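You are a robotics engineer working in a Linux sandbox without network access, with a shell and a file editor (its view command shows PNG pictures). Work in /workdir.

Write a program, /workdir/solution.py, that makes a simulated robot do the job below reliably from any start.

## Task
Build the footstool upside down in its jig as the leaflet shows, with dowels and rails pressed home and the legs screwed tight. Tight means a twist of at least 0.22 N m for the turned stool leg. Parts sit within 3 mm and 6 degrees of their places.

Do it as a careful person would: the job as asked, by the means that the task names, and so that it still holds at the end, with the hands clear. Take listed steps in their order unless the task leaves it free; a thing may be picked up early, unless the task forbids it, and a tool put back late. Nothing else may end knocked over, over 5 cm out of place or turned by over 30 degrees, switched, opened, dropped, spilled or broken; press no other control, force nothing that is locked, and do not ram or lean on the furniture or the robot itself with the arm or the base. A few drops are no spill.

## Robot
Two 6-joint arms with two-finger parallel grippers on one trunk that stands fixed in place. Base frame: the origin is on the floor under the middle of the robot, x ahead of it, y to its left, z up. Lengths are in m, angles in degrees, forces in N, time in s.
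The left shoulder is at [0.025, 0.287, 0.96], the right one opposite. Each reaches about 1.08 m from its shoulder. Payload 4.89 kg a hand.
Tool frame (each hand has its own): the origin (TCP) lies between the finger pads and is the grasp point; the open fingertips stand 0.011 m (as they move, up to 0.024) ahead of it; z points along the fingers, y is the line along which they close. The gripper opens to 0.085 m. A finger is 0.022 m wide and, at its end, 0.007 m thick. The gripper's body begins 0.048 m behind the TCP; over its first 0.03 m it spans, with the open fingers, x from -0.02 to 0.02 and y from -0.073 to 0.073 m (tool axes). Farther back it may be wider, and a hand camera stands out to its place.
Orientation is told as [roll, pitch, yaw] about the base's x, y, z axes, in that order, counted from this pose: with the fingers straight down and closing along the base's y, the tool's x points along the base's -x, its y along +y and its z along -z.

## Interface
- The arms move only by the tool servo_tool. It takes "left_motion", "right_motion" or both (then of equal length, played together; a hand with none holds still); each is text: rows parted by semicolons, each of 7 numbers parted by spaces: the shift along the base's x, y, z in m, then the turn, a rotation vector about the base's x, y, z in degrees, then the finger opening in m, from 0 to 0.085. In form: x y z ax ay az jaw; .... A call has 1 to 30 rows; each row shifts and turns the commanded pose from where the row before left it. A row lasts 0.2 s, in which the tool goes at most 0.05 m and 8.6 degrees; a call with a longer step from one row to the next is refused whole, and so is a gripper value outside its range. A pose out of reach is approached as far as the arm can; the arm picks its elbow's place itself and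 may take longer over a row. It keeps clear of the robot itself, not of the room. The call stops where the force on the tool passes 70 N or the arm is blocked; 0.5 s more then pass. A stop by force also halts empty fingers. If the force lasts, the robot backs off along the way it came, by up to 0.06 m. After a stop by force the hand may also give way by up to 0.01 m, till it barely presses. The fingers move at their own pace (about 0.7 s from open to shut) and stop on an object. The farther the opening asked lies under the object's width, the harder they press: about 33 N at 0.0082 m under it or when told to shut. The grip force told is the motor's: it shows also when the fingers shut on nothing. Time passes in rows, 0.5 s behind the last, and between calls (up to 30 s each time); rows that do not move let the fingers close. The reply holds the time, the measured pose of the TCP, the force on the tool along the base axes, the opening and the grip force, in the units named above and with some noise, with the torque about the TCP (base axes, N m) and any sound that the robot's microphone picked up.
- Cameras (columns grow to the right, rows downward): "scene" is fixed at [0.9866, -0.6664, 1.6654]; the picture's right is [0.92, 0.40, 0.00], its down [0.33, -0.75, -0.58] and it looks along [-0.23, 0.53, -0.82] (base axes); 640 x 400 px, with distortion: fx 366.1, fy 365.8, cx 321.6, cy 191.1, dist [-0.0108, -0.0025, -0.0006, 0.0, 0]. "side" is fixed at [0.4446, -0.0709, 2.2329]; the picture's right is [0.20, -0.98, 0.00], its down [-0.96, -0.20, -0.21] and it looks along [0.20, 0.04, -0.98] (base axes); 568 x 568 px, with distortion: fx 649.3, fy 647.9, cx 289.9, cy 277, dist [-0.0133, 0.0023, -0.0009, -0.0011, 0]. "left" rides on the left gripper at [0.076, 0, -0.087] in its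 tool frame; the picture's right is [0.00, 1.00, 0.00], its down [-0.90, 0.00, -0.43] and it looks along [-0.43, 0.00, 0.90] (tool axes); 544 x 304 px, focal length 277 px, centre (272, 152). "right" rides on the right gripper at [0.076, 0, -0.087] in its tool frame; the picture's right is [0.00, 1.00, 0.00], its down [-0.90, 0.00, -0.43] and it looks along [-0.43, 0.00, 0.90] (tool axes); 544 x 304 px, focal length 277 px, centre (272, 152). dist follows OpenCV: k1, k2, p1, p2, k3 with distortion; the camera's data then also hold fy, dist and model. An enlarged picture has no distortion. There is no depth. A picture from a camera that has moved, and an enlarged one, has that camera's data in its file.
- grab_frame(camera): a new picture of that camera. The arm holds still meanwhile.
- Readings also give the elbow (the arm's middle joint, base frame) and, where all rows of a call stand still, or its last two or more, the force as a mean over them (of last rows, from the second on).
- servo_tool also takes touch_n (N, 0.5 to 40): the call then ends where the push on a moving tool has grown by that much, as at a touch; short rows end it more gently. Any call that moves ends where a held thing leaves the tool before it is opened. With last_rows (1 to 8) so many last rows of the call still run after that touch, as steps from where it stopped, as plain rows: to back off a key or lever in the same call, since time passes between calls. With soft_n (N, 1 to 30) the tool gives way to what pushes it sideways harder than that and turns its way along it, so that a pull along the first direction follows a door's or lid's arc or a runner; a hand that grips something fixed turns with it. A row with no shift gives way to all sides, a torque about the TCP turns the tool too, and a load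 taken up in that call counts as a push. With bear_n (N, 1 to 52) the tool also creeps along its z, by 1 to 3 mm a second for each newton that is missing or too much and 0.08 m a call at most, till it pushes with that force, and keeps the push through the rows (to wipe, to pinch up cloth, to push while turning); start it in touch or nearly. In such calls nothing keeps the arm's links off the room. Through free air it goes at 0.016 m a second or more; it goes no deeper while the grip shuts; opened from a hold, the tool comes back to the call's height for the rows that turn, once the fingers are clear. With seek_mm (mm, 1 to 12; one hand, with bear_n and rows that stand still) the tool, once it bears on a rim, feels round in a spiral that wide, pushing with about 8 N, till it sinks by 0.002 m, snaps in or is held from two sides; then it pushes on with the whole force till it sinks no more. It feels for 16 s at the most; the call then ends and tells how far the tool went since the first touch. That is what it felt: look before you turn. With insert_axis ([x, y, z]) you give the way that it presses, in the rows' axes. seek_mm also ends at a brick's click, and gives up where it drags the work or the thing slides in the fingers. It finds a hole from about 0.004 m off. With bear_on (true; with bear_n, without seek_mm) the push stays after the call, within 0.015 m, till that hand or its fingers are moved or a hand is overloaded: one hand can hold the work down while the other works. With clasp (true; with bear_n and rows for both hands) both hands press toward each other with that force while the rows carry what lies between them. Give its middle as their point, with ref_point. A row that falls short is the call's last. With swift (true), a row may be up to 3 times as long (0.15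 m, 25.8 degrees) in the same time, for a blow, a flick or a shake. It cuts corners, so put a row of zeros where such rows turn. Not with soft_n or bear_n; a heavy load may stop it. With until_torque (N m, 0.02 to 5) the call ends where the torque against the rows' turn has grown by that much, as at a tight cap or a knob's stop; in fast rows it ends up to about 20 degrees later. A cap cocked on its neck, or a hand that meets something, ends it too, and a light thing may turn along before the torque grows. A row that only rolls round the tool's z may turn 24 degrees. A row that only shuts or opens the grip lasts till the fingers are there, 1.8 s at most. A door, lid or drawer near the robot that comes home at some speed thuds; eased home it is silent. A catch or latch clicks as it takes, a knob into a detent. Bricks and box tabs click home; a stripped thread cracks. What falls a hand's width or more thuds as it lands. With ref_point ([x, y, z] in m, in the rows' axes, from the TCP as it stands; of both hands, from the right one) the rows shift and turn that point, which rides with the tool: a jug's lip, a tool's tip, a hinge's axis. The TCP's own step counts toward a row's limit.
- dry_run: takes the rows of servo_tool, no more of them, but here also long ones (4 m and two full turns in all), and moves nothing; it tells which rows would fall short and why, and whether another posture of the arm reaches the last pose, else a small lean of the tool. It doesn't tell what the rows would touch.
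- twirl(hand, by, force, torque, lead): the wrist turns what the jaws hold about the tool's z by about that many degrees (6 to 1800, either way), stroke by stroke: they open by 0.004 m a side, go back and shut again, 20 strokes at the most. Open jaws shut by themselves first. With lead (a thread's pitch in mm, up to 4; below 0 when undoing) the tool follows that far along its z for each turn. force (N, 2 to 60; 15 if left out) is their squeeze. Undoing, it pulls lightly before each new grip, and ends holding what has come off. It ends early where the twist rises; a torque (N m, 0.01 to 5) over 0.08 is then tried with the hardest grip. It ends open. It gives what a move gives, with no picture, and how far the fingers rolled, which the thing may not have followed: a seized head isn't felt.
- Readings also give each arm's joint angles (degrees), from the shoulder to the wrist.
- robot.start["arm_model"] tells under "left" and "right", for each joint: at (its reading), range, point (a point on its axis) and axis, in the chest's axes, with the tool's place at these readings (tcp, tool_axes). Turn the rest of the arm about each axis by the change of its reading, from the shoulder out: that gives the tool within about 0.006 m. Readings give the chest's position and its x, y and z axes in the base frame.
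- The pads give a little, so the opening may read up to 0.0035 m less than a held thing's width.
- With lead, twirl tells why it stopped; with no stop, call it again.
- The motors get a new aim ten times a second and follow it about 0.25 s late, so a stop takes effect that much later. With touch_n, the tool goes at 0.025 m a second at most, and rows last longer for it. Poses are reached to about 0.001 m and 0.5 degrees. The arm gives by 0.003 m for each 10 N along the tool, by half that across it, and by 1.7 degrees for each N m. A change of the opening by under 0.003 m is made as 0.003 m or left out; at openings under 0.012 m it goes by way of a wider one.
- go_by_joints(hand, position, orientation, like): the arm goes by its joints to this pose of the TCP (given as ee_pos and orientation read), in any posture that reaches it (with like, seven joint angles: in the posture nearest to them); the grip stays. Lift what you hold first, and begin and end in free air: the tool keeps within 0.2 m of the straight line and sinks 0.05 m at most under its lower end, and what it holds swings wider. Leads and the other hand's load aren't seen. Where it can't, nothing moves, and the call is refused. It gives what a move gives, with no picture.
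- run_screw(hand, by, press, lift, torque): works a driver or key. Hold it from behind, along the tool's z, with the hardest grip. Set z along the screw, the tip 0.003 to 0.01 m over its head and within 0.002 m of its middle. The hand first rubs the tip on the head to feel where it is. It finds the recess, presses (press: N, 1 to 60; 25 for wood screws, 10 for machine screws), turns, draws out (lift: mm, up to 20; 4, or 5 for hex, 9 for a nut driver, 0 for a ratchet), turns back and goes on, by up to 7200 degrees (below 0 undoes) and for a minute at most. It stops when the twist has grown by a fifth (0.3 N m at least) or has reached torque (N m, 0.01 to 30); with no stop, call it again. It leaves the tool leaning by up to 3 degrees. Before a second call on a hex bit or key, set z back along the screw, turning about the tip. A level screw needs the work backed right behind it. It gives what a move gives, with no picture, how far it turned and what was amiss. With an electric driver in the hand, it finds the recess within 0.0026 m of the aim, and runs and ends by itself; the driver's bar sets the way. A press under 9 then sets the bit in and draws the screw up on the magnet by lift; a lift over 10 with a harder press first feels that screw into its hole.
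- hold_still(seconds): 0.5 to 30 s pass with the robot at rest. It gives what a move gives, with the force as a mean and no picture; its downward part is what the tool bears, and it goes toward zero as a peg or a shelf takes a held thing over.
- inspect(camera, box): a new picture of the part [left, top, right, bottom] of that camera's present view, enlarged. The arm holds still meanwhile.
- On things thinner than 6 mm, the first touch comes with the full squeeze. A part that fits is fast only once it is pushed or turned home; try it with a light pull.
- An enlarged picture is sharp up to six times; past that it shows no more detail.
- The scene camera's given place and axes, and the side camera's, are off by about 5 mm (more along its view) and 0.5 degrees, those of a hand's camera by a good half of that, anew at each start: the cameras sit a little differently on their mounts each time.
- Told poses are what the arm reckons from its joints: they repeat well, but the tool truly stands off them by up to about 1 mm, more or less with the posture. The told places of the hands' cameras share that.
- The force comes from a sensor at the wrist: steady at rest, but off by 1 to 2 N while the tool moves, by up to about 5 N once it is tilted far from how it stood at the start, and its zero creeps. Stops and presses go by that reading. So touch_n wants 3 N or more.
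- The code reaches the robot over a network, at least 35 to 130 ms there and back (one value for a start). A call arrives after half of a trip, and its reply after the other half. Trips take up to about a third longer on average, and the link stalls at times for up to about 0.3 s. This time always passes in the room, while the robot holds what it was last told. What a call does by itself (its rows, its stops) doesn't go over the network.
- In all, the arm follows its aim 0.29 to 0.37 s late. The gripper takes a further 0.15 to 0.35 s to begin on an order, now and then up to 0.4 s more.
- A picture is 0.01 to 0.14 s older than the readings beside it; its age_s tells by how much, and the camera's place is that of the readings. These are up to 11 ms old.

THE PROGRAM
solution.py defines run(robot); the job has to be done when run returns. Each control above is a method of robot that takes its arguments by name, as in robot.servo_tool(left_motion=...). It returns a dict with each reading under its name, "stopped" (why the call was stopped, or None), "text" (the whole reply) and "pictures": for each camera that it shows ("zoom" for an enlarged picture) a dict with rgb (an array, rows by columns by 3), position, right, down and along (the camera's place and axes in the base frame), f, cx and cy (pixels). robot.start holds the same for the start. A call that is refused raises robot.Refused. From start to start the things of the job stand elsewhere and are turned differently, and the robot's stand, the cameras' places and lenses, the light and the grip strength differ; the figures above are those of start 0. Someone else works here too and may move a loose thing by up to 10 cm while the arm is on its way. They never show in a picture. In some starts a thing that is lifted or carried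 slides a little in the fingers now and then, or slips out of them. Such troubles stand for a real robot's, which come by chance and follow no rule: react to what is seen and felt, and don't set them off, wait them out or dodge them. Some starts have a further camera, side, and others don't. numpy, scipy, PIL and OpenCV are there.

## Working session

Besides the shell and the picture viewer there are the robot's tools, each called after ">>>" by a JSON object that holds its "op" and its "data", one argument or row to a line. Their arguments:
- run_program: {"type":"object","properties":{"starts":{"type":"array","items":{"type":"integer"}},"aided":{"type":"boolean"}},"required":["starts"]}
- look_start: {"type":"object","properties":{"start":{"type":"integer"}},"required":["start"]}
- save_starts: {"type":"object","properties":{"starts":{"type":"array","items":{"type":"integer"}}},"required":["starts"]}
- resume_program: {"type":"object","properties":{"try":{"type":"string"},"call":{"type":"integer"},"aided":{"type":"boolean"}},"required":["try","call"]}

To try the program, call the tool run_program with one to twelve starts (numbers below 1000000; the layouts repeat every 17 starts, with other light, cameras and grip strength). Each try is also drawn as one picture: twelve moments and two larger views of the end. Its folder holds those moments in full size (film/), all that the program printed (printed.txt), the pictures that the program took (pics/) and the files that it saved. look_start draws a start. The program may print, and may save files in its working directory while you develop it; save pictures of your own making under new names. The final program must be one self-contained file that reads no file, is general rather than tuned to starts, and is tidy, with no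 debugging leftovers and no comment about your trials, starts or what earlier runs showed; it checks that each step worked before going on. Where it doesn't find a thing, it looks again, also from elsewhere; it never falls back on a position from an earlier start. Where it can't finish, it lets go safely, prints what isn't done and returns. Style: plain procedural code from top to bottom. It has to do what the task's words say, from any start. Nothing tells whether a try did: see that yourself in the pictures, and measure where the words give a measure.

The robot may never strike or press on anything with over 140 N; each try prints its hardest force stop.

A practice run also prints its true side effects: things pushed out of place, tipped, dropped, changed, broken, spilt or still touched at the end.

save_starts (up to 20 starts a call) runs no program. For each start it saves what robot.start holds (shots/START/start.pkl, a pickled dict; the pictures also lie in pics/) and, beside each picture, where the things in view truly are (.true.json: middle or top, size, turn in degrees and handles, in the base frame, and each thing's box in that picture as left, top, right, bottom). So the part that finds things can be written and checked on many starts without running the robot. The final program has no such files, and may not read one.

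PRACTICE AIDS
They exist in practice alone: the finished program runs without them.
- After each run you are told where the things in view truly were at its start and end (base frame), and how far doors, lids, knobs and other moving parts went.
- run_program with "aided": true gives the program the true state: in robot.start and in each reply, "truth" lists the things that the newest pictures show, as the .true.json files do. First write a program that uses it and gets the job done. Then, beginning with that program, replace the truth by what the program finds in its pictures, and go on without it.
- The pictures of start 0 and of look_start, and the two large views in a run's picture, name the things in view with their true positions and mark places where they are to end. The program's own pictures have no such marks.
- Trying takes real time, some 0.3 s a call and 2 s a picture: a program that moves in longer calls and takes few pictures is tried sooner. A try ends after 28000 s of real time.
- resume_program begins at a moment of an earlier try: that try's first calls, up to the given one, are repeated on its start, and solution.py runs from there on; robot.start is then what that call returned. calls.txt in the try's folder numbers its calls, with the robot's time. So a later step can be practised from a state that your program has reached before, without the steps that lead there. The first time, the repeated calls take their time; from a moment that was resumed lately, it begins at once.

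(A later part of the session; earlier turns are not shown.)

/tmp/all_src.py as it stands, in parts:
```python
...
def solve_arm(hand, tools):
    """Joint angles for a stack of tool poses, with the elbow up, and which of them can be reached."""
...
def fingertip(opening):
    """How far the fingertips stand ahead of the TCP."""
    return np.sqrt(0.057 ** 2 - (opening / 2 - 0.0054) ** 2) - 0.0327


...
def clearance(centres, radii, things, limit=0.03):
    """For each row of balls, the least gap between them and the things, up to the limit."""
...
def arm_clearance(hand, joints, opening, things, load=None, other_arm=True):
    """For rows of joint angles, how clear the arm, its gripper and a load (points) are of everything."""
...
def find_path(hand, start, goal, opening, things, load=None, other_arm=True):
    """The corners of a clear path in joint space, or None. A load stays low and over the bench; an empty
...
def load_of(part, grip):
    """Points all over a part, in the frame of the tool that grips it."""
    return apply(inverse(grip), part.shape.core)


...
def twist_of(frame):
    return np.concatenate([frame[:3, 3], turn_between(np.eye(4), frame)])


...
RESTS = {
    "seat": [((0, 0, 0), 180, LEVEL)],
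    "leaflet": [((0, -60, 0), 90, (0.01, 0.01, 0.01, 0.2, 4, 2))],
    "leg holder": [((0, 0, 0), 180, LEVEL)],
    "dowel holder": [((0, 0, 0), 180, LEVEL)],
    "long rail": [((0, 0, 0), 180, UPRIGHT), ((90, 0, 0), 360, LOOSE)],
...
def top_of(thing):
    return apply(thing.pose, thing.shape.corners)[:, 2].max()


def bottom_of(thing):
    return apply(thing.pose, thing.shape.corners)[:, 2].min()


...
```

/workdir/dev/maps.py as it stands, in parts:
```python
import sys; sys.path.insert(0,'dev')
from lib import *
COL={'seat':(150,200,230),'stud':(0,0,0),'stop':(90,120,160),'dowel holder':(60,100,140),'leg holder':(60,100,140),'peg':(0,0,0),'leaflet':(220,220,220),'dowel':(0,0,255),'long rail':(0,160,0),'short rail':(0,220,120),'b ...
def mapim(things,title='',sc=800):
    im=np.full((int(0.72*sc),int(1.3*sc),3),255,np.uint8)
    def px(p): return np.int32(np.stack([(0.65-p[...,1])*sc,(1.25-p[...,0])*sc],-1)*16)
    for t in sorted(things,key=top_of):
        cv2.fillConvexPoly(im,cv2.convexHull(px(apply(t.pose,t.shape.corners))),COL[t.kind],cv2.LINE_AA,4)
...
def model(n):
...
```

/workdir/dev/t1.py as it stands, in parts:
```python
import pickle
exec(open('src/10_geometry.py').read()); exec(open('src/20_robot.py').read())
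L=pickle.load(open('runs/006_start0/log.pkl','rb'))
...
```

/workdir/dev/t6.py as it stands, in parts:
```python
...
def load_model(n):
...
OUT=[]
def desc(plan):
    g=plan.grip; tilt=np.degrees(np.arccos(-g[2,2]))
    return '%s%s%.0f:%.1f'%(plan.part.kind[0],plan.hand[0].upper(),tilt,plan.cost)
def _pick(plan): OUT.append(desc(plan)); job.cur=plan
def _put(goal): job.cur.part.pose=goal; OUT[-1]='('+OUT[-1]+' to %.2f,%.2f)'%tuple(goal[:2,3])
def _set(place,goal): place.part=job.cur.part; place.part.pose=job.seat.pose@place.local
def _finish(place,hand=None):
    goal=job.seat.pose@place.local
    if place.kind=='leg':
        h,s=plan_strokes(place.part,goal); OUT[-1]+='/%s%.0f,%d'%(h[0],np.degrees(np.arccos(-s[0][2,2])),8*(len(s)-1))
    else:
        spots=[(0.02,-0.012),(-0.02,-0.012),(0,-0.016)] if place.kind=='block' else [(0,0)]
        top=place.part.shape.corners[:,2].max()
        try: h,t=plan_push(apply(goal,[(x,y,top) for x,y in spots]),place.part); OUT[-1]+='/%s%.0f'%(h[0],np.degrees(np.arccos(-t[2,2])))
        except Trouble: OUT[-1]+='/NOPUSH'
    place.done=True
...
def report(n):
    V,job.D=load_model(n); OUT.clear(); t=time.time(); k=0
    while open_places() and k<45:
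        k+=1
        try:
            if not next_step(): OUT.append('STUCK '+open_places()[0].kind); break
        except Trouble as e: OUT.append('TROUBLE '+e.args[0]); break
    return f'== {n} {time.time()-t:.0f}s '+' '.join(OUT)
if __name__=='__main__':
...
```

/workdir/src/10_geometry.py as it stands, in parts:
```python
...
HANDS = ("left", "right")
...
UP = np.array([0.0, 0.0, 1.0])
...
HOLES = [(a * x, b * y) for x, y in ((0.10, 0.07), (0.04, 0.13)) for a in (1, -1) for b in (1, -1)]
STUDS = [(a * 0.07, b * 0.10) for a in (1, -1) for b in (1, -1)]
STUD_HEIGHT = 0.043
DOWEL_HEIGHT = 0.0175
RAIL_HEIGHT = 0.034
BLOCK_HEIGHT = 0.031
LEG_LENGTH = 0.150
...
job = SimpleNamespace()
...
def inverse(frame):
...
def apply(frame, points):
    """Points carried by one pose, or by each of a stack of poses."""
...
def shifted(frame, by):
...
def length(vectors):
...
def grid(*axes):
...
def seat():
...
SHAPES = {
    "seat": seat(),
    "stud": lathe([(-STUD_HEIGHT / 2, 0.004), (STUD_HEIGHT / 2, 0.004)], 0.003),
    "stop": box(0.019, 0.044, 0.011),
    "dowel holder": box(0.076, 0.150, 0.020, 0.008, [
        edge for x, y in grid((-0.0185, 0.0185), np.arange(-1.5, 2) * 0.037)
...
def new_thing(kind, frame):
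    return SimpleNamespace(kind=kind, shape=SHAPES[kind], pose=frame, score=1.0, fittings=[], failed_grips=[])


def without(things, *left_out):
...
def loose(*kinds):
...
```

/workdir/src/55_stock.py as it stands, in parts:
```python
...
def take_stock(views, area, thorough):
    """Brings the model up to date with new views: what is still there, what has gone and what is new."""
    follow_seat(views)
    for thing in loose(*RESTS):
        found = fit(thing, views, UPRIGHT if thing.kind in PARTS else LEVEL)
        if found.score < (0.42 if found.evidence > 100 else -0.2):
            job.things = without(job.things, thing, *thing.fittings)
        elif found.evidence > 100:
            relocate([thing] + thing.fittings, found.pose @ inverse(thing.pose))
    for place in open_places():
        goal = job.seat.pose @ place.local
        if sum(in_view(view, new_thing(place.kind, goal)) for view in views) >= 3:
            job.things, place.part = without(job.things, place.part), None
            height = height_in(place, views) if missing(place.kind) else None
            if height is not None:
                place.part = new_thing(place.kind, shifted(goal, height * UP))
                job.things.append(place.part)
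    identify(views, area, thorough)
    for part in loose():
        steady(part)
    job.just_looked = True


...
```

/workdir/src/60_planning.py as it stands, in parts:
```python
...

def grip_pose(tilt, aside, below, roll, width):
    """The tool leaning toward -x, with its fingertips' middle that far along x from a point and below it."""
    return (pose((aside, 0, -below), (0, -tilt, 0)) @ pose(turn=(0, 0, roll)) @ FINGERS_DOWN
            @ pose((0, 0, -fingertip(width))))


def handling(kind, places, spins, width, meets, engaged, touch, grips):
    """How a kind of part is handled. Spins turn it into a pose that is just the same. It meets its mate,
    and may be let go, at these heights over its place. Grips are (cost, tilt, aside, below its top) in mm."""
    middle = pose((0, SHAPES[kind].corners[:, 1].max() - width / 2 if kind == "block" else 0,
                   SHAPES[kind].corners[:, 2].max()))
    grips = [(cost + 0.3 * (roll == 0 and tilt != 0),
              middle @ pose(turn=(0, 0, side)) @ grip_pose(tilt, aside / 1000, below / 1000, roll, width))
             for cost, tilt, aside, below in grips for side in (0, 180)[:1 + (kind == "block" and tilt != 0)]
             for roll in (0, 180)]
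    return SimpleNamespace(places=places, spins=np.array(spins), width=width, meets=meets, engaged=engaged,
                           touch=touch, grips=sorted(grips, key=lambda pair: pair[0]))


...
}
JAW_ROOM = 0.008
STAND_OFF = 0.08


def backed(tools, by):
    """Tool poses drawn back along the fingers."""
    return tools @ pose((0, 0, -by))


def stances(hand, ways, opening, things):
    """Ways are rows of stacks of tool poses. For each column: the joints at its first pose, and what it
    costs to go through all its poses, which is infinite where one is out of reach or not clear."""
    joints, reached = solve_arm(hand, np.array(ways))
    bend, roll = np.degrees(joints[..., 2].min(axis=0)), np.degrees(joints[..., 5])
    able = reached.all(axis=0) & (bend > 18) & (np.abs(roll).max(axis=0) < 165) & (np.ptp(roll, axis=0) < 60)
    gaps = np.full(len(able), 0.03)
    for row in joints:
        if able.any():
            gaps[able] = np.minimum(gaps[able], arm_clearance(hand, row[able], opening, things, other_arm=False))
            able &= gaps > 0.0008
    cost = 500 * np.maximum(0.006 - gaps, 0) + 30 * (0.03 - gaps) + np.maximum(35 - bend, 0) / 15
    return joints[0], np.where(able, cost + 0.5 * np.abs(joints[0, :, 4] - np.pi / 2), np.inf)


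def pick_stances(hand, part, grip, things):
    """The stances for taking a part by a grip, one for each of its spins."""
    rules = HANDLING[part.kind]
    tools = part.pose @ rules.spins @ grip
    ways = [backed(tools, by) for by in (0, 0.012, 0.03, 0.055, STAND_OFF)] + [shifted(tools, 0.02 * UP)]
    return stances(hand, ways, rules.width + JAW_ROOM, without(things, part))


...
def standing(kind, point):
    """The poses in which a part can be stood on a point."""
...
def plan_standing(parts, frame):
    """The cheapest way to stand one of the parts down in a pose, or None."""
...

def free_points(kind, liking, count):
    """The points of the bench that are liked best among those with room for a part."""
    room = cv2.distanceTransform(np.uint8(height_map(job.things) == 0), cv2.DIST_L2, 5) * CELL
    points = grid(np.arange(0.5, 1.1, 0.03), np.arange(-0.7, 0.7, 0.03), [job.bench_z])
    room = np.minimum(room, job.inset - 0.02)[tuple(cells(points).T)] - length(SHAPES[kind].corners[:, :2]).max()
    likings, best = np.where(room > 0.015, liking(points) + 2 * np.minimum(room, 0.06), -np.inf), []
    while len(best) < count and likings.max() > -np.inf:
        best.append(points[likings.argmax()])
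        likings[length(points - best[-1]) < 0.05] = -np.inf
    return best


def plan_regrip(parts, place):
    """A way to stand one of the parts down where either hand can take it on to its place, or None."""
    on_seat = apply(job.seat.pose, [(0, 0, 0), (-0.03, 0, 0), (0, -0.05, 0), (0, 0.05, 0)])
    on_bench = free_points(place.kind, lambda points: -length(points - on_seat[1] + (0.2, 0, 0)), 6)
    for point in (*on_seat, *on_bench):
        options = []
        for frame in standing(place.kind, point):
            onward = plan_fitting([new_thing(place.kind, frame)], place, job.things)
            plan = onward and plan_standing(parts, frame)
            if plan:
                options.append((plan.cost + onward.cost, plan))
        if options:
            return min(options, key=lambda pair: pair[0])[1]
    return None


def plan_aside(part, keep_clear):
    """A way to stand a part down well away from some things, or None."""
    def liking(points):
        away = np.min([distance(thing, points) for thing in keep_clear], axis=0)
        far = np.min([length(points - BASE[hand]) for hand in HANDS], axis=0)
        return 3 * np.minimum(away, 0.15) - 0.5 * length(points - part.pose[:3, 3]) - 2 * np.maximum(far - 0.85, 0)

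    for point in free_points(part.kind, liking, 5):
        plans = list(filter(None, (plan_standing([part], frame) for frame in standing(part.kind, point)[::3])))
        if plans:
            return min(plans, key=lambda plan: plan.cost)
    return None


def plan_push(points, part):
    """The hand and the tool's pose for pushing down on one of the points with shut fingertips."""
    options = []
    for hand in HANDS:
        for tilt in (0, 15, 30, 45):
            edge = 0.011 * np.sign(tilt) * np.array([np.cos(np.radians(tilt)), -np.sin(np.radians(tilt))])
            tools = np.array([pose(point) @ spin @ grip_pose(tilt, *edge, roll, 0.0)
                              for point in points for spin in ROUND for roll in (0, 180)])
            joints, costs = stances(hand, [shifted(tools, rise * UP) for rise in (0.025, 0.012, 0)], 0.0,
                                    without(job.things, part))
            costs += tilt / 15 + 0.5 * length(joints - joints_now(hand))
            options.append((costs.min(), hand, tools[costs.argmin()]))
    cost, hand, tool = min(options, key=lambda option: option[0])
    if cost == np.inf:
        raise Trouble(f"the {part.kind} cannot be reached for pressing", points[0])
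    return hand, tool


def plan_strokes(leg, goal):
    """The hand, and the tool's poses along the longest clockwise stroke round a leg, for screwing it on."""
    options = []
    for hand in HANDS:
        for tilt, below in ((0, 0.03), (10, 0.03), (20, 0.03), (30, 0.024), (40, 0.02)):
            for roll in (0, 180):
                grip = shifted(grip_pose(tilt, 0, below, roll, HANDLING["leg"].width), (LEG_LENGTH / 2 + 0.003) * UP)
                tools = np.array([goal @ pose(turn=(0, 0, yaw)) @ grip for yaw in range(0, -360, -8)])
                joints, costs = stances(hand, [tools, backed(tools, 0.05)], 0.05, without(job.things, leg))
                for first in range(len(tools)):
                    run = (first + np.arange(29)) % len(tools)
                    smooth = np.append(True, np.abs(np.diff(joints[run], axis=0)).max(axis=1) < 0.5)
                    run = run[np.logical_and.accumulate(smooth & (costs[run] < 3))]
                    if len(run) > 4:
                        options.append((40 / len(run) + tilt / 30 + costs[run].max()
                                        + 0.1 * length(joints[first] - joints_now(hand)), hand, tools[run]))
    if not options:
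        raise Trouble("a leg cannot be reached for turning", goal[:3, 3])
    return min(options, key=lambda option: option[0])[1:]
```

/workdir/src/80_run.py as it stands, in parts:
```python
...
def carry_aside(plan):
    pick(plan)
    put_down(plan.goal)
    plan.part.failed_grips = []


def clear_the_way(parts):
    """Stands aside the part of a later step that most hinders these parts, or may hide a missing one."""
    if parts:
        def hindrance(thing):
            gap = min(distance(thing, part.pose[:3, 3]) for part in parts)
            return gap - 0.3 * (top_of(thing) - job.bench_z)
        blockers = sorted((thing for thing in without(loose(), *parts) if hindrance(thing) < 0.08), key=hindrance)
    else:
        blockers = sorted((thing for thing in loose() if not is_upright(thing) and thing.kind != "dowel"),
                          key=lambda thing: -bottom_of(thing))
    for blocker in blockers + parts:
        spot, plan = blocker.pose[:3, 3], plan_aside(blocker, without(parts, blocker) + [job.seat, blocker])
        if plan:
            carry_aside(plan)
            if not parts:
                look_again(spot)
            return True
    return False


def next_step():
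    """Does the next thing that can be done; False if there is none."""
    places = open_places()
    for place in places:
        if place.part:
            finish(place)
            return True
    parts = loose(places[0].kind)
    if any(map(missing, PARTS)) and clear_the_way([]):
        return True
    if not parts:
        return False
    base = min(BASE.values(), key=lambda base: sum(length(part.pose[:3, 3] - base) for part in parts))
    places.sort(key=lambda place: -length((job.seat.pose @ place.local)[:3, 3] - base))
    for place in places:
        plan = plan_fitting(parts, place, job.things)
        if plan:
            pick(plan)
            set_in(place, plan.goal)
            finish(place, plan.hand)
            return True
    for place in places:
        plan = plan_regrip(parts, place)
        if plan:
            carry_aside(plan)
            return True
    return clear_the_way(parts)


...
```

View /workdir/v/a.png

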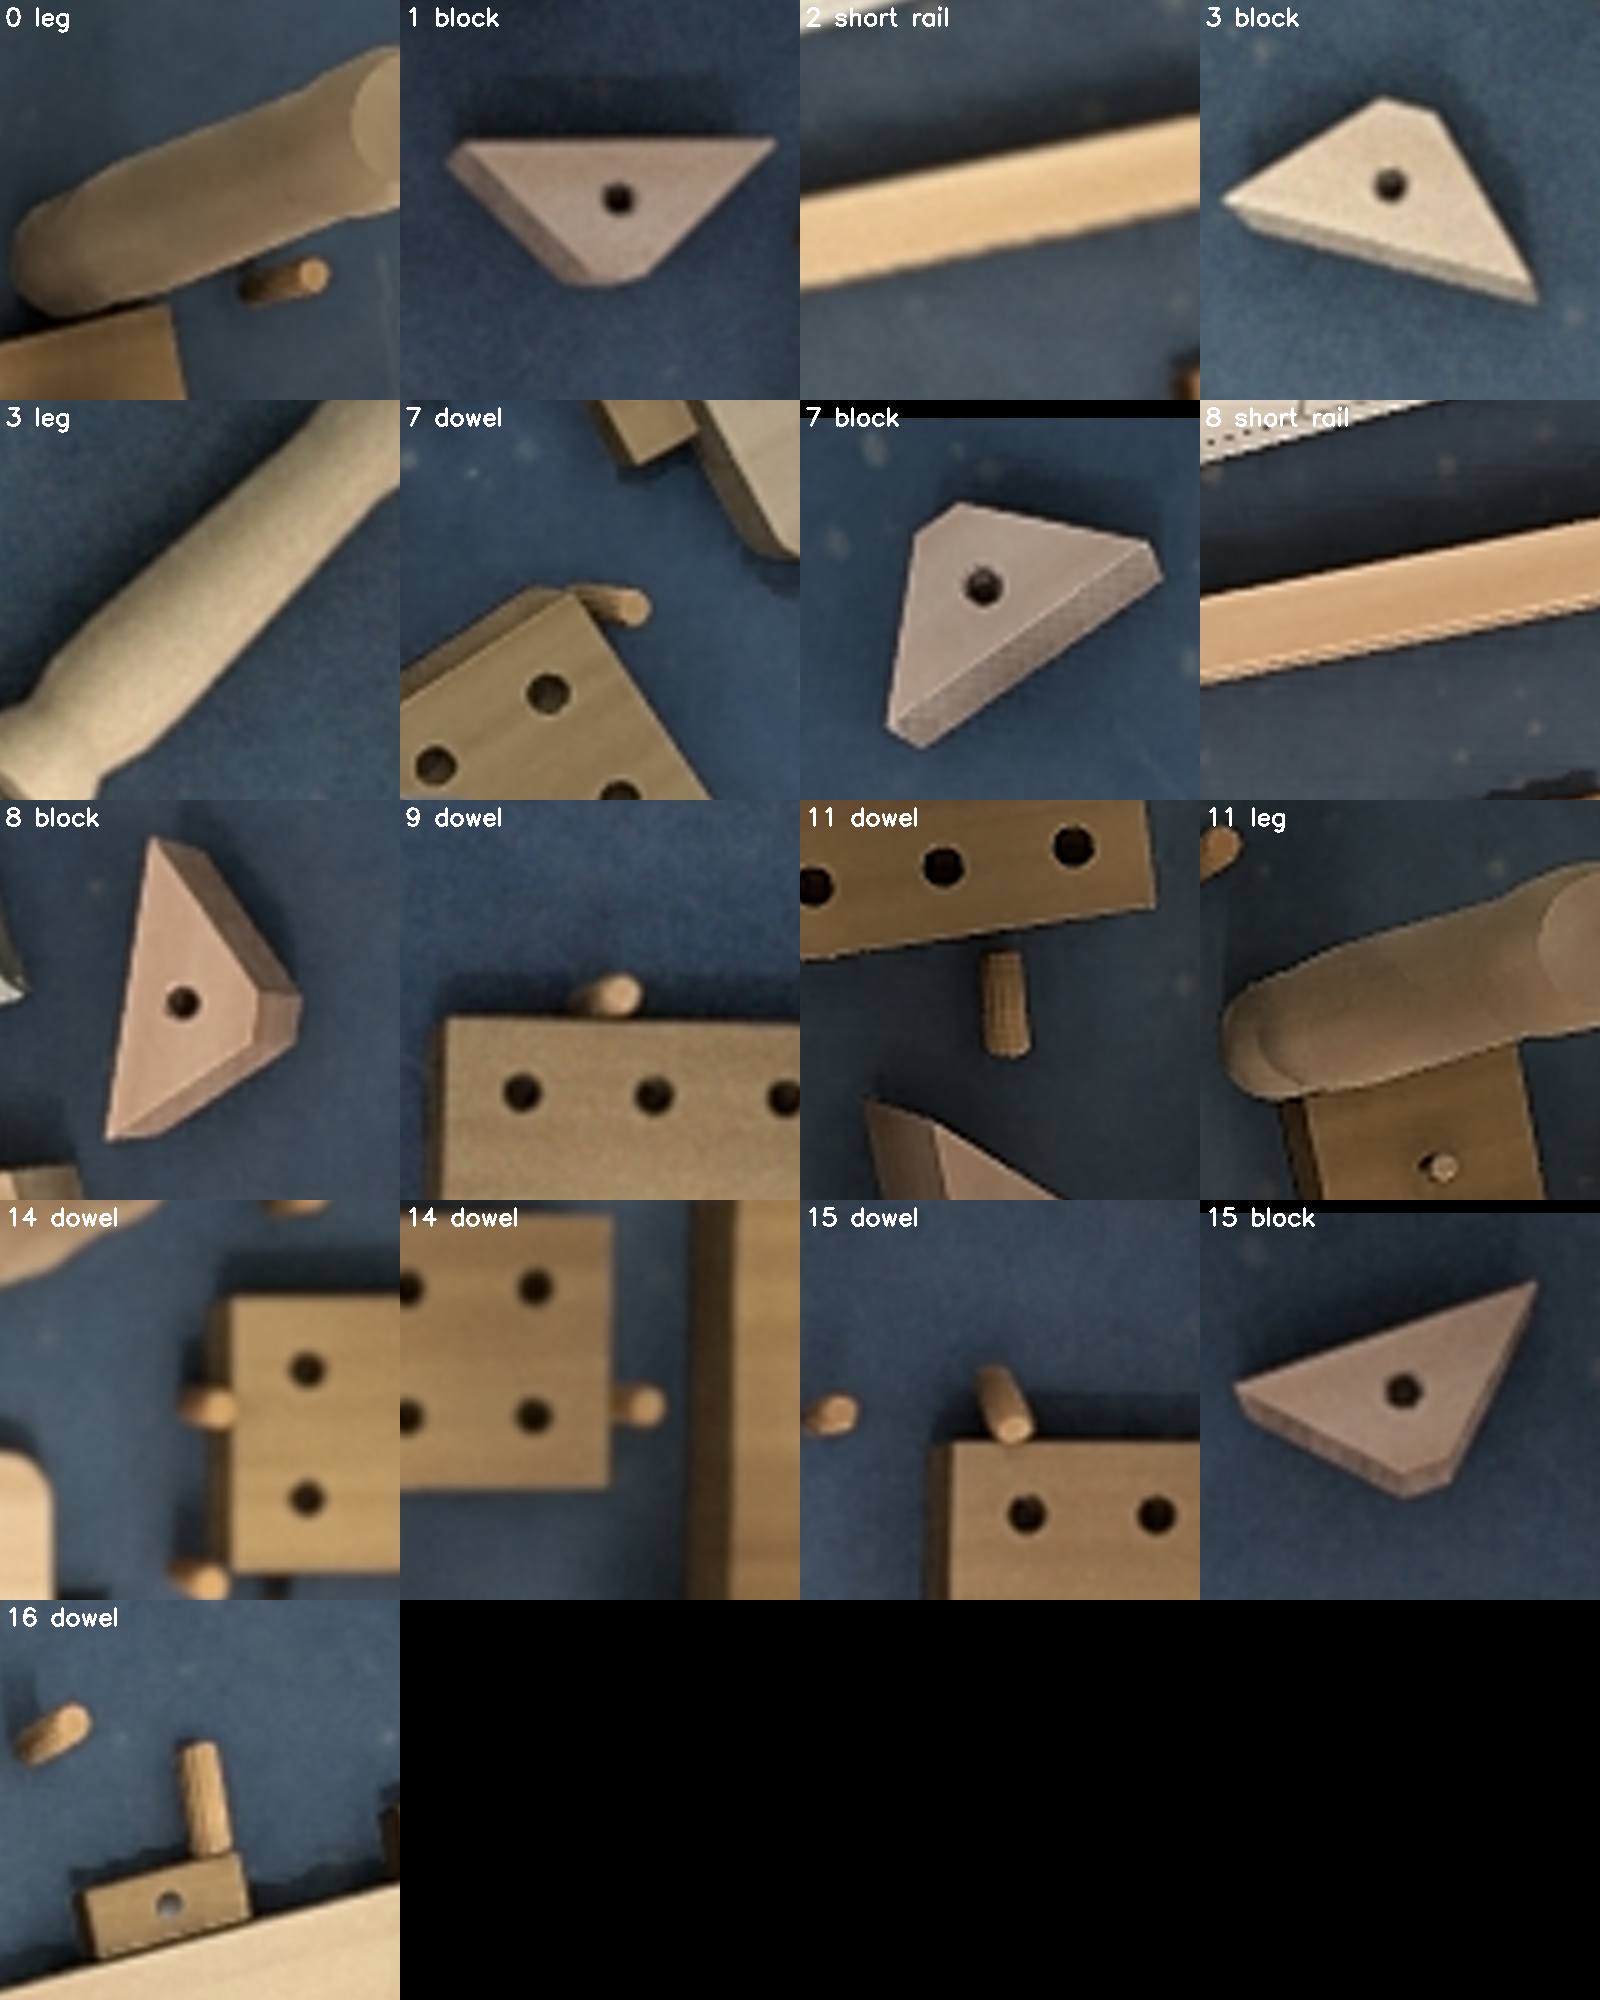

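```bash
cd /workdir; python - <<'E'
s=open('src/60_planning.py').read()
a=s.index('def handling('); b=s.index('def backed(')
s=s[:a]+'''def make_grips(top, width, ways, leans=(0,), for_fitting=True):
    """Grips from a frame on a part's top, closing along its y, for ways of (cost, tilt, aside, below) in mm.

    With a lean, the tool takes the part that much askew, and the part turns to the pads as they shut."""
    grips = []
    for cost, tilt, aside, below in ways:
        pads = top @ pose((aside / 1000, 0, -below / 2000))
        for roll, lean in grid((0, 180), leans):
            grips.append(SimpleNamespace(
                cost=cost + 0.3 * (roll == 0 and tilt > 0) + abs(lean) / 4, width=width, for_fitting=for_fitting,
                pose=top @ grip_pose(tilt, aside / 1000, below / 1000, roll, width),
                askew=pads @ pose(turn=(lean, 0, 0)) @ inverse(pads),
                opening=width + JAW_ROOM + below / 1000 * np.sin(np.radians(abs(lean)))))
    return grips


def dowel_grips():
    """Grips that put enough of the pads on a dowel; the deep ones only serve to shift one that is lying."""
    ways = []
    for tilt, aside, below in grid((0, 15, 30, 45, 60), (-4.5, -2, 0, 3, 6), (4, 7, 10, 13)):
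        axis = np.column_stack([np.zeros((60, 2)), -np.arange(60) / 2000])
        across, _, ahead = apply(inverse(grip_pose(tilt, aside / 1000, below / 1000, 0, 0.01)), axis).T
        covered = np.sum((np.abs(across) < 0.011) & (ahead < fingertip(0.01))) / 2
        if covered > 5.5:
            ways.append((tilt / 22 + abs(aside) / 8 + 0.3 * max(12 - covered, 0), tilt, aside, below))
    deep = [(4, tilt, 3.3 - 11 * np.cos(np.radians(tilt)), below) for tilt, below in grid((45, 60, 90), (15, 22, 28))]
    return make_grips(pose(0.015 * UP), 0.01, ways) + make_grips(pose(0.015 * UP), 0.01, deep, for_fitting=False)


def rail_grips():
    ways = [(tilt / 20 + abs(aside) / 25 + 2 * (below < 10), tilt, aside, below)
            for tilt, aside, below in grid((0, 15, 30, 45), (0, -25, 25, -50), (18, 8))]
    return make_grips(pose(RAIL_HEIGHT / 2 * UP), 0.02, ways, (0, 12, -12, 20, -20))


def block_grips():
    """Grips across the block's parallel faces and, to fetch it nearer, across a slanted face and a corner."""
    ways = [(0, 0, 0, 12), (0.7, 15, 0, 12), (1.5, 30, 0, 11), (2.5, 45, 0, 10), (2, 0, 0, 7), (4, 60, 0, 12)]
    grips = []
    for side in (0, 180):
        grips += make_grips(pose((0, 0.0033, BLOCK_HEIGHT / 2), (0, 0, side)), 0.035, ways, (0, 12, -12))
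        for mirror in (1, -1):
            top = pose((-0.0175 * mirror, 0.0033, BLOCK_HEIGHT / 2), (0, 0, side - 45 * mirror))
            grips += make_grips(top, 0.06, [(2 + tilt / 20, tilt, 2, 17) for tilt in (15, 30, 45, 55, 65)], (0, 8, -8), False)
    return grips


def leg_grips():
    """Grips on the leg's foot and, for one that is lying, near its middle."""
    ways = [(0, 0, 0, 30), (0.6, 15, 0, 30), (1.3, 30, 0, 24), (2.2, 45, 4, 22), (2.6, 60, 6, 60), (2.6, 75, 8, 70),
            (3, 90, 10, 70), (3.5, 90, 5, 70), (4, 60, 6, 18), (4.5, 90, 8, 12)]
    top = pose(LEG_LENGTH / 2 * UP)
    return make_grips(top, 0.032, ways) + make_grips(top, 0.032, [(4, 115, 6, 80), (5, 135, 4, 80)], for_fitting=False)


def handling(places, spins, grips, meets, engaged, touch):
    """How a kind of part is fitted. Its places are in the seat's frame, and spins turn it into a pose that is
    just the same. It meets its mate, and may be let go, at these heights; touch is the push to lower it by."""
    return SimpleNamespace(places=places, spins=np.array(spins), grips=sorted(grips, key=lambda grip: grip.cost),
                           meets=meets, engaged=engaged, touch=touch)


ROUND = [pose(turn=(0, 0, yaw)) for yaw in range(0, 360, 15)]
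OVER = pose(turn=(0, 180, 0))
HANDLING = {
    "dowel": handling([pose((x, y, DOWEL_HEIGHT - 0.015)) for x, y in HOLES],
                      ROUND + [spin @ OVER for spin in ROUND], dowel_grips(), 0.0125, 0.007, 7),
    "long rail": handling([pose((x, 0, RAIL_HEIGHT / 2), (0, 0, 90)) for x in (0.10, -0.10)],
                          ROUND[::12], rail_grips(), DOWEL_HEIGHT, 0.012, 12),
    "short rail": handling([pose((0, y, RAIL_HEIGHT / 2)) for y in (0.13, -0.13)],
                           ROUND[::12], rail_grips(), RAIL_HEIGHT, 0.012, 12),
    "block": handling([pose((x, y, BLOCK_HEIGHT / 2), (0, 0, np.degrees(np.arctan2(-np.sign(x), np.sign(y)))))
                       for x, y in STUDS], [np.eye(4), OVER], block_grips(), STUD_HEIGHT, 0.024, 8),
    "leg": handling([pose((x, y, BLOCK_HEIGHT + LEG_LENGTH / 2)) for x, y in STUDS],
                    ROUND, leg_grips(), STUD_HEIGHT - BLOCK_HEIGHT, 0.008, 8),
}


'''+s[b:]
s=s.replace('''def grip_pose(''','''JAW_ROOM = 0.008
STAND_OFF = 0.08


def grip_pose(''',1)
s=s.replace("(bend > 18)","(bend > 15)")
a=s.index('def pick_stances('); b=s.index('def free_points(')
s=s[:a]+'''def pick_stances(hand, part, grip):
    """The stances for taking a part by a grip, one for each of its spins. They are kept for one step."""
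    if (hand, id(grip)) not in part.stances:
        tools = part.pose @ HANDLING[part.kind].spins @ grip.askew @ grip.pose
        ways = [backed(tools, by) for by in (0, 0.012, 0.03, 0.055, STAND_OFF)] + [shifted(tools, 0.02 * UP)]
        part.stances[hand, id(grip)] = stances(hand, ways, grip.opening, without(job.things, part))
    return part.stances[hand, id(grip)]


def place_stances(hand, kind, goal, heights, grip):
    """The stances for bringing a part down through these heights over a goal, one for each of its spins."""
    ways = [shifted(goal @ HANDLING[kind].spins @ grip.pose, height * UP) for height in heights]
    return stances(hand, ways + [backed(ways[-1], by) for by in (0.02, 0.05)], grip.width + JAW_ROOM, job.things)


def lies_free(part):
    """Whether a part can be lifted without lifting another thing."""
    lifted = apply(np.array([shifted(part.pose, rise * UP) for rise in (0, 0.008, 0.016, 0.03)]), part.shape.core)
    gaps = clearance(lifted, 0.0, without(job.things, part))
    return gaps[1:].min() > min(gaps[0], 0) - 0.002


def plan_carry(parts, goal, heights, grips):
    """The cheapest way to take one of the parts to a goal by one of the grips, or None."""
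    kind, options = parts[0].kind, []
    spins, parts = HANDLING[kind].spins, list(filter(lies_free, parts))
    for grip in grips:
        if options and grip.cost + 0.8 > min(option.cost for option in options):
            break
        for hand in HANDS:
            if not solve_arm(hand, goal @ spins @ grip.pose)[1].any():
                continue
            takeable = [part for part in parts if pick_stances(hand, part, grip)[1].min() < np.inf]
            ends, end_costs = place_stances(hand, kind, goal, heights, grip) if takeable else (None, None)
            for part in takeable:
                starts, start_costs = pick_stances(hand, part, grip)
                costs = grip.cost + start_costs[:, None] + end_costs + 0.3 * length(starts[:, None] - ends)
                costs += sum(3 if old is grip else 1.5 for old in part.tried)
                a, b = np.unravel_index(costs.argmin(), costs.shape)
                if costs[a, b] < np.inf:
                    options.append(SimpleNamespace(cost=costs[a, b], hand=hand, part=part, grip=grip,
                                                   spin=spins[a], goal=goal @ spins[b], end=ends[b]))
    for plan in sorted(options, key=lambda option: option.cost)[:4]:
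        grip = plan.grip
        start = solve_arm(plan.hand, shifted(plan.part.pose @ plan.spin @ grip.askew @ grip.pose, 0.02 * UP))[0]
        if find_path(plan.hand, start, plan.end, grip.width, without(job.things, plan.part),
                     load_of(plan.part, grip.pose), other_arm=False):
            return plan
    return None


def has_room(kind, frame, things):
    return clearance(apply(frame, SHAPES[kind].core)[None], 0.0, things)[0] > 0.01


def plan_fitting(parts, place):
    """The cheapest way to take one of the parts straight to its place, or None."""
    rules, goal = HANDLING[place.kind], job.seat.pose @ place.local
    heights = (rules.meets + 0.025, rules.meets + 0.012, rules.meets, rules.engaged - 0.002)
    grips = [grip for grip in rules.grips if grip.for_fitting]
    return plan_carry(parts, goal, heights, grips) if has_room(place.kind, goal, loose()) else None


def resting(kind, point, lying=False):
    """The poses in which a part can stand, or lie, on a point."""
    turns = ROUND[:1] if len(SHAPES[kind].profile) else ROUND[::2]
    if lying:
        turns = [spin @ pose(turn=RESTS[kind][1][0]) for spin in ROUND[::3]]
    return [shifted(turn, point - bottom_of(new_thing(kind, turn)) * UP) for turn in turns]


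def plan_resting(parts, frame):
    """The cheapest way to put one of the parts down in a pose, or None."""
    if not has_room(parts[0].kind, frame, without(job.things, job.seat)):
        return None
    return plan_carry(parts, frame, (0.025, 0.012, 0), HANDLING[parts[0].kind].grips)


def can_be_taken(part):
    return lies_free(part) and any(pick_stances(hand, part, grip)[1].min() < np.inf
                                   for grip in HANDLING[part.kind].grips for hand in HANDS)


'''+s[b:]
s=s.replace('''        for frame in standing(place.kind, point):
            onward = plan_fitting([new_thing(place.kind, frame)], place, job.things)
            plan = onward and plan_standing(parts, frame)
            if plan:
                options.append((plan.cost + onward.cost, plan))
''','''        for frame in resting(place.kind, point):
            plan = plan_resting(parts, frame)
            onward = plan and plan_fitting([new_thing(place.kind, frame)], place)
            if onward:
                options.append((plan.cost + onward.cost, plan))
''')
a=s.index('    for point in free_points(part.kind, liking, 5):'); b=s.index('def plan_push(')
s=s[:a]+'''    for lying in (False, True)[:1 + (len(part.shape.profile) > 0)]:
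        for point in free_points(part.kind, liking, 5):
            plans = list(filter(None, (plan_resting([part], frame) for frame in resting(part.kind, point, lying))))
            if plans:
                return min(plans, key=lambda plan: plan.cost)
    return None


'''+s[b:]
s=s.replace('''def plan_aside(part, keep_clear):
    """A way to stand a part down well away''','''def plan_aside(part, keep_clear):
    """A way to put a part down well away''')
s=s.replace("- length(SHAPES[kind].corners[:, :2]).max()","- SHAPES[kind].radius")
s=s.replace('roll, HANDLING["leg"].width)','roll, 0.03)')
open('src/60_planning.py','w').write(s)

s=open('src/10_geometry.py').read()
s=s.replace("failed_grips=[])","tried=[], stances={})")
open('src/10_geometry.py','w').write(s)

s=open('src/80_run.py').read()
s=s.replace("plan.part.failed_grips = []","plan.part.tried = []")
s=s.replace("plan_fitting(parts, place, job.things)","plan_fitting(parts, place)")
s=s.replace('''    for blocker in blockers + parts:
''','''    for blocker in filter(can_be_taken, parts + blockers):
''')
s=s.replace('''    parts = loose(places[0].kind)
''','''    for part in loose():
        part.stances = {}
    parts = loose(places[0].kind)
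''')
s=s.replace('''    for place in places:
        plan = plan_regrip(parts, place)
''','''    for place in places if any(map(can_be_taken, parts)) else ():
        plan = plan_regrip(parts, place)
''')
open('src/80_run.py','w').write(s)
s=open('dev/t6.py').read()
s=s.replace("g=plan.grip; tilt=np.degrees(np.arccos(-g[2,2]))","g=plan.grip.pose; tilt=np.degrees(np.arccos(np.clip(-g[2,2],-1,1))); sk=length(twist_of(plan.grip.askew)[3:])")
s=s.replace("'%s%s%.0f:%.1f'%(plan.part.kind[0],plan.hand[0].upper(),tilt,plan.cost)","'%s%s%.0f%s%s:%.1f'%(plan.part.kind[0],plan.hand[0].upper(),tilt,'~%.0f'%sk if sk>1 else '','' if plan.grip.for_fitting else '!',plan.cost)")
s=s.replace("np.arccos(-t[2,2])","np.arccos(min(1,-t[2,2]))").replace("np.arccos(-s[0][2,2])","np.arccos(min(1,-s[0][2,2]))")
s=s.replace("'('+OUT[-1]+' to %.2f,%.2f)'%tuple(goal[:2,3])","'('+OUT[-1]+' to %.2f,%.2f%s)'%(*goal[:2,3],'' if abs(goal[2,2])>0.9 else ' lying')")
s=s.replace("return f'== {n} {time.time()-t:.0f}s '+' '.join(OUT)","return f'== {n} {time.time()-t:.0f}s '+' '.join(o for o in OUT if len(sys.argv)>2 or ':' not in o or o[0]=='(' or float(o.split(':')[1].split('/')[0])>3.9)")
open('dev/t6.py','w').write(s)
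E
export OMP_NUM_THREADS=1 OPENBLAS_NUM_THREADS=1; timeout 560 python dev/t6.py "range(17)"
```

```text
== 0 12s 
== 1 11s bR15~12:6.7/r15
== 2 16s sL15~20:8.4/l0 bL15~12:8.5/l0 bR15:4.2/r15
== 3 13s dR0:4.3/l0 bR15:4.0/l0 STUCK block
== 4 15s dR0:6.3/r0 dR60:6.5/l0 lL45:5.3/l30 (bR0:1.9 to 0.84,0.00) lR45:4.1/r0,224
== 5 14s (lR60:3.7 to 1.07,-0.46) lR75:7.2/l0,224
== 6 15s 
== 7 12s dR30:4.6/l0 dL30:6.3/l0 STUCK block
== 8 12s dR0:4.7/r0 sL0~20:7.5/l0 (bR30!:6.3 to 0.79,0.10)
== 9 16s dR15:7.8/r0
== 10 16s lL30:4.0/r15
== 11 12s dR60:11.3/l0 (lR30:2.6 to 1.07,-0.52) bL0~12:4.9/l0
== 12 11s lL30:4.1/r15 bR30:6.0/l0 bR0~12:5.5/r15
== 13 10s bL0~12:4.8/l0
== 14 13s dR30:6.9/r0 (lL45:3.2 to 0.89,0.53) STUCK dowel
== 15 14s dR0:4.2/l0 dR15:5.6/r0 (lR30:2.0 to 0.71,-0.22) STUCK block
== 16 18s dL30:4.3/l0 dR15:4.5/r0 (dL60!:11.3 to 0.86,0.50 lying) dL60:11.0/r0 lL45:5.3/r30 bR15:4.4/r15
```

```bash
cd /workdir; cat > dev/t8.py <<'E'
import sys; sys.path.insert(0,'dev')
from t6 import *
def why(n,kind,xy,top=8):
    V,job.D=load_model(n); part=min(loose(kind),key=lambda p:length(p.pose[:2,3]-xy)); fixed=without(job.things,*loose())
    rows=[]
    for k,g in enumerate(HANDLING[kind].grips):
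        for h in HANDS:
            tools=part.pose@HANDLING[kind].spins@g.askew@g.pose
            j,ok=solve_arm(h,tools); j2,ok2=solve_arm(h,backed(tools,STAND_OFF))
            for i in np.flatnonzero(ok&(tools[:,2,2]<0.1)):
                gaps={t.kind:arm_clearance(h,j[i:i+1],g.opening,[t],other_arm=False)[0] for t in fixed if t.kind in('seat','leaflet','dowel holder','leg holder')}
                gaps['bench']=arm_clearance(h,j[i:i+1],g.opening,[],other_arm=False)[0]
                w=min(gaps,key=lambda k:gaps[k]-1e-6*(k=='bench'))
                rows.append((gaps[w],w,k,h,round(np.degrees(np.arccos(-g.pose[2,2]))),g.for_fitting,round(length(twist_of(g.askew)[3:])),np.degrees(j[i]).round(),bool(ok2[i]),np.degrees(j2[i,2]).round()))
    print(n,kind,part.pose[:3,3],len(rows))
    for r in sorted(rows,key=lambda r:-r[0])[:top]: print('  %.1f'%(1000*r[0]),*r[1:])
for a in eval(sys.argv[1]): why(*a)
E
python dev/t8.py "[(3,'block',(1.08,-.2)),(7,'block',(1.1,-.16)),(15,'block',(1.07,-.25)),(14,'dowel',(.92,-.146))]"
```

```text
3 block [ 1.0817 -0.196   0.7555] 14
  8.3 bench 115 right 45 True 12 [ -4.  88.  14. 135.  55. 122.] True 41.0
  8.3 bench 131 right 45 True 12 [ -4.  88.  14. 135.  55. -58.] True 41.0
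  2.5 bench 141 right 45 False 8 [  5.  86.  22. 154.  88. 167.] True 50.0
  -6.2 dowel holder 148 right 45 False 8 [  2.  86.  22. 152.  75.  -4.] True 50.0
  -6.9 dowel holder 66 right 45 False 0 [  4.  86.  22. 153.  82.  -8.] True 50.0
  -6.9 leg holder 157 right 55 False 8 [  5.  87.  28. 170.  86. 167.] True 56.0
  -7.1 dowel holder 149 right 45 False 8 [  5.  86.  22. 154.  88. -13.] True 50.0
  -16.6 dowel holder 169 right 55 False 8 [  5.  87.  28. 170.  86. -13.] True 56.0
7 block [ 1.0962 -0.163   0.7558] 0
15 block [ 1.074  -0.2521  0.7559] 20
  7.7 bench 54 right 45 False 0 [ -8.  83.  26. 138.  54. 134.] True 45.0
  6.2 bench 70 right 55 False 0 [ -9.  84.  30. 151.  46. 138.] True 51.0
  5.2 bench 111 right 30 False 8 [ -4.  83.  18. 126.  71. 130.] True 38.0
  5.2 bench 127 right 30 False 8 [ -4.  83.  18. 126.  71. -50.] True 38.0
  4.7 leg holder 64 right 45 False 0 [ -8.  83.  26. 138.  54. -46.] True 45.0
  2.5 bench 136 right 45 False 8 [ -9.  87.  16. 126.  50. 135.] True 37.0
  2.5 bench 144 right 45 False 8 [ -9.  87.  16. 126.  50. -45.] True 37.0
  2.5 bench 145 right 45 False 8 [ -7.  80.  33. 148.  58. -48.] True 52.0
14 dowel [ 0.9226 -0.1457  0.7552] 2663
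  1.0 dowel holder 134 right 30 True 0 [ 17.  82.  10.  90. 120.  94.] False 0.0
  1.0 dowel holder 122 right 30 True 0 [ 17.  82.  10.  90. 120. -86.] False 0.0
  0.9 dowel holder 105 right 15 True 0 [ 13.  76.  21.  96. 105. -91.] False 3.0
  0.9 dowel holder 121 right 15 True 0 [ 13.  76.  21.  96. 105.  89.] False 3.0
  0.5 dowel holder 97 right 15 True 0 [ 14.  76.  20.  96. 105. -90.] False 0.0
  0.5 dowel holder 109 right 15 True 0 [ 14.  76.  20.  96. 105.  90.] False 0.0
  0.5 dowel holder 123 left 45 True 0 [ 17.  84.  20. 131.  52. 130.] True 41.0
  0.5 dowel holder 135 left 45 True 0 [ 17.  84.  20. 131.  52. -50.] True 41.0
```

```bash
cd /workdir; python - <<'E'
import sys; sys.path.insert(0,'dev')
from maps import *
for n in range(17):
    M=model(n); S=M[0]
    print(n,'seat %.4f'%S.pose[2,3],[(t.kind[:6],round(1000*(top_of(t)-S.pose[2,3]+0.018),1)) for t in M if 'holder' in t.kind], 'dowel tops',[round(1000*(top_of(t)-S.pose[2,3]+0.018),1) for t in M if t.kind=='dowel'][:4])
E
```

```text
0 seat 0.7574 [('leg ho', np.float64(17.7)), ('dowel ', np.float64(23.4))] dowel tops [np.float64(29.4), np.float64(29.9), np.float64(29.9), np.float64(29.9)]
1 seat 0.7578 [('leg ho', np.float64(18.4)), ('dowel ', np.float64(24.2))] dowel tops [np.float64(30.9), np.float64(30.8), np.float64(31.1), np.float64(31.3)]
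2 seat 0.7579 [('leg ho', np.float64(18.1)), ('dowel ', np.float64(23.7))] dowel tops [np.float64(30.4), np.float64(30.2), np.float64(30.6), np.float64(30.8)]
3 seat 0.7580 [('leg ho', np.float64(17.5)), ('dowel ', np.float64(23.4))] dowel tops [np.float64(30.2), np.float64(30.4), np.float64(30.3), np.float64(30.4)]
4 seat 0.7583 [('leg ho', np.float64(17.9)), ('dowel ', np.float64(23.7))] dowel tops [np.float64(30.3), np.float64(30.1), np.float64(30.2), np.float64(30.3)]
5 seat 0.7582 [('leg ho', np.float64(17.7)), ('dowel ', np.float64(23.4))] dowel tops [np.float64(30.3), np.float64(30.7), np.float64(30.8), np.float64(30.3)]
6 seat 0.7587 [('leg ho', np.float64(16.7)), ('dowel ', np.float64(22.7))] dowel tops [np.float64(29.8), np.float64(30.2), np.float64(29.8), np.float64(30.0)]
7 seat 0.7583 [('dowel ', np.float64(22.8)), ('leg ho', np.float64(16.5))] dowel tops [np.float64(28.0), np.float64(30.4), np.float64(30.0), np.float64(30.0)]
8 seat 0.7578 [('leg ho', np.float64(18.3)), ('dowel ', np.float64(23.3))] dowel tops [np.float64(29.8), np.float64(30.5), np.float64(30.0), np.float64(30.5)]
9 seat 0.7575 [('leg ho', np.float64(18.5)), ('dowel ', np.float64(23.7))] dowel tops [np.float64(31.2), np.float64(30.4), np.float64(30.6), np.float64(31.0)]
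10 seat 0.7577 [('leg ho', np.float64(18.3)), ('dowel ', np.float64(23.9))] dowel tops [np.float64(31.6), np.float64(29.9), np.float64(31.1), np.float64(31.0)]
11 seat 0.7579 [('leg ho', np.float64(17.8)), ('dowel ', np.float64(23.7))] dowel tops [np.float64(29.8), np.float64(30.3), np.float64(30.5), np.float64(30.0)]
12 seat 0.7579 [('dowel ', np.float64(23.3)), ('leg ho', np.float64(17.9))] dowel tops [np.float64(30.1), np.float64(30.1), np.float64(30.2), np.float64(30.1)]
13 seat 0.7580 [('leg ho', np.float64(18.0)), ('dowel ', np.float64(23.9))] dowel tops [np.float64(30.0), np.float64(30.3), np.float64(30.6), np.float64(30.1)]
14 seat 0.7582 [('dowel ', np.float64(24.5)), ('leg ho', np.float64(19.3))] dowel tops [np.float64(31.8), np.float64(31.4), np.float64(31.8), np.float64(31.2)]
15 seat 0.7584 [('leg ho', np.float64(17.7)), ('dowel ', np.float64(23.8))] dowel tops [np.float64(30.5), np.float64(30.9), np.float64(30.2), np.float64(30.3)]
16 seat 0.7587 [('leg ho', np.float64(18.4)), ('dowel ', np.float64(24.0))] dowel tops [np.float64(31.7), np.float64(31.2), np.float64(31.2), np.float64(30.9)]
```

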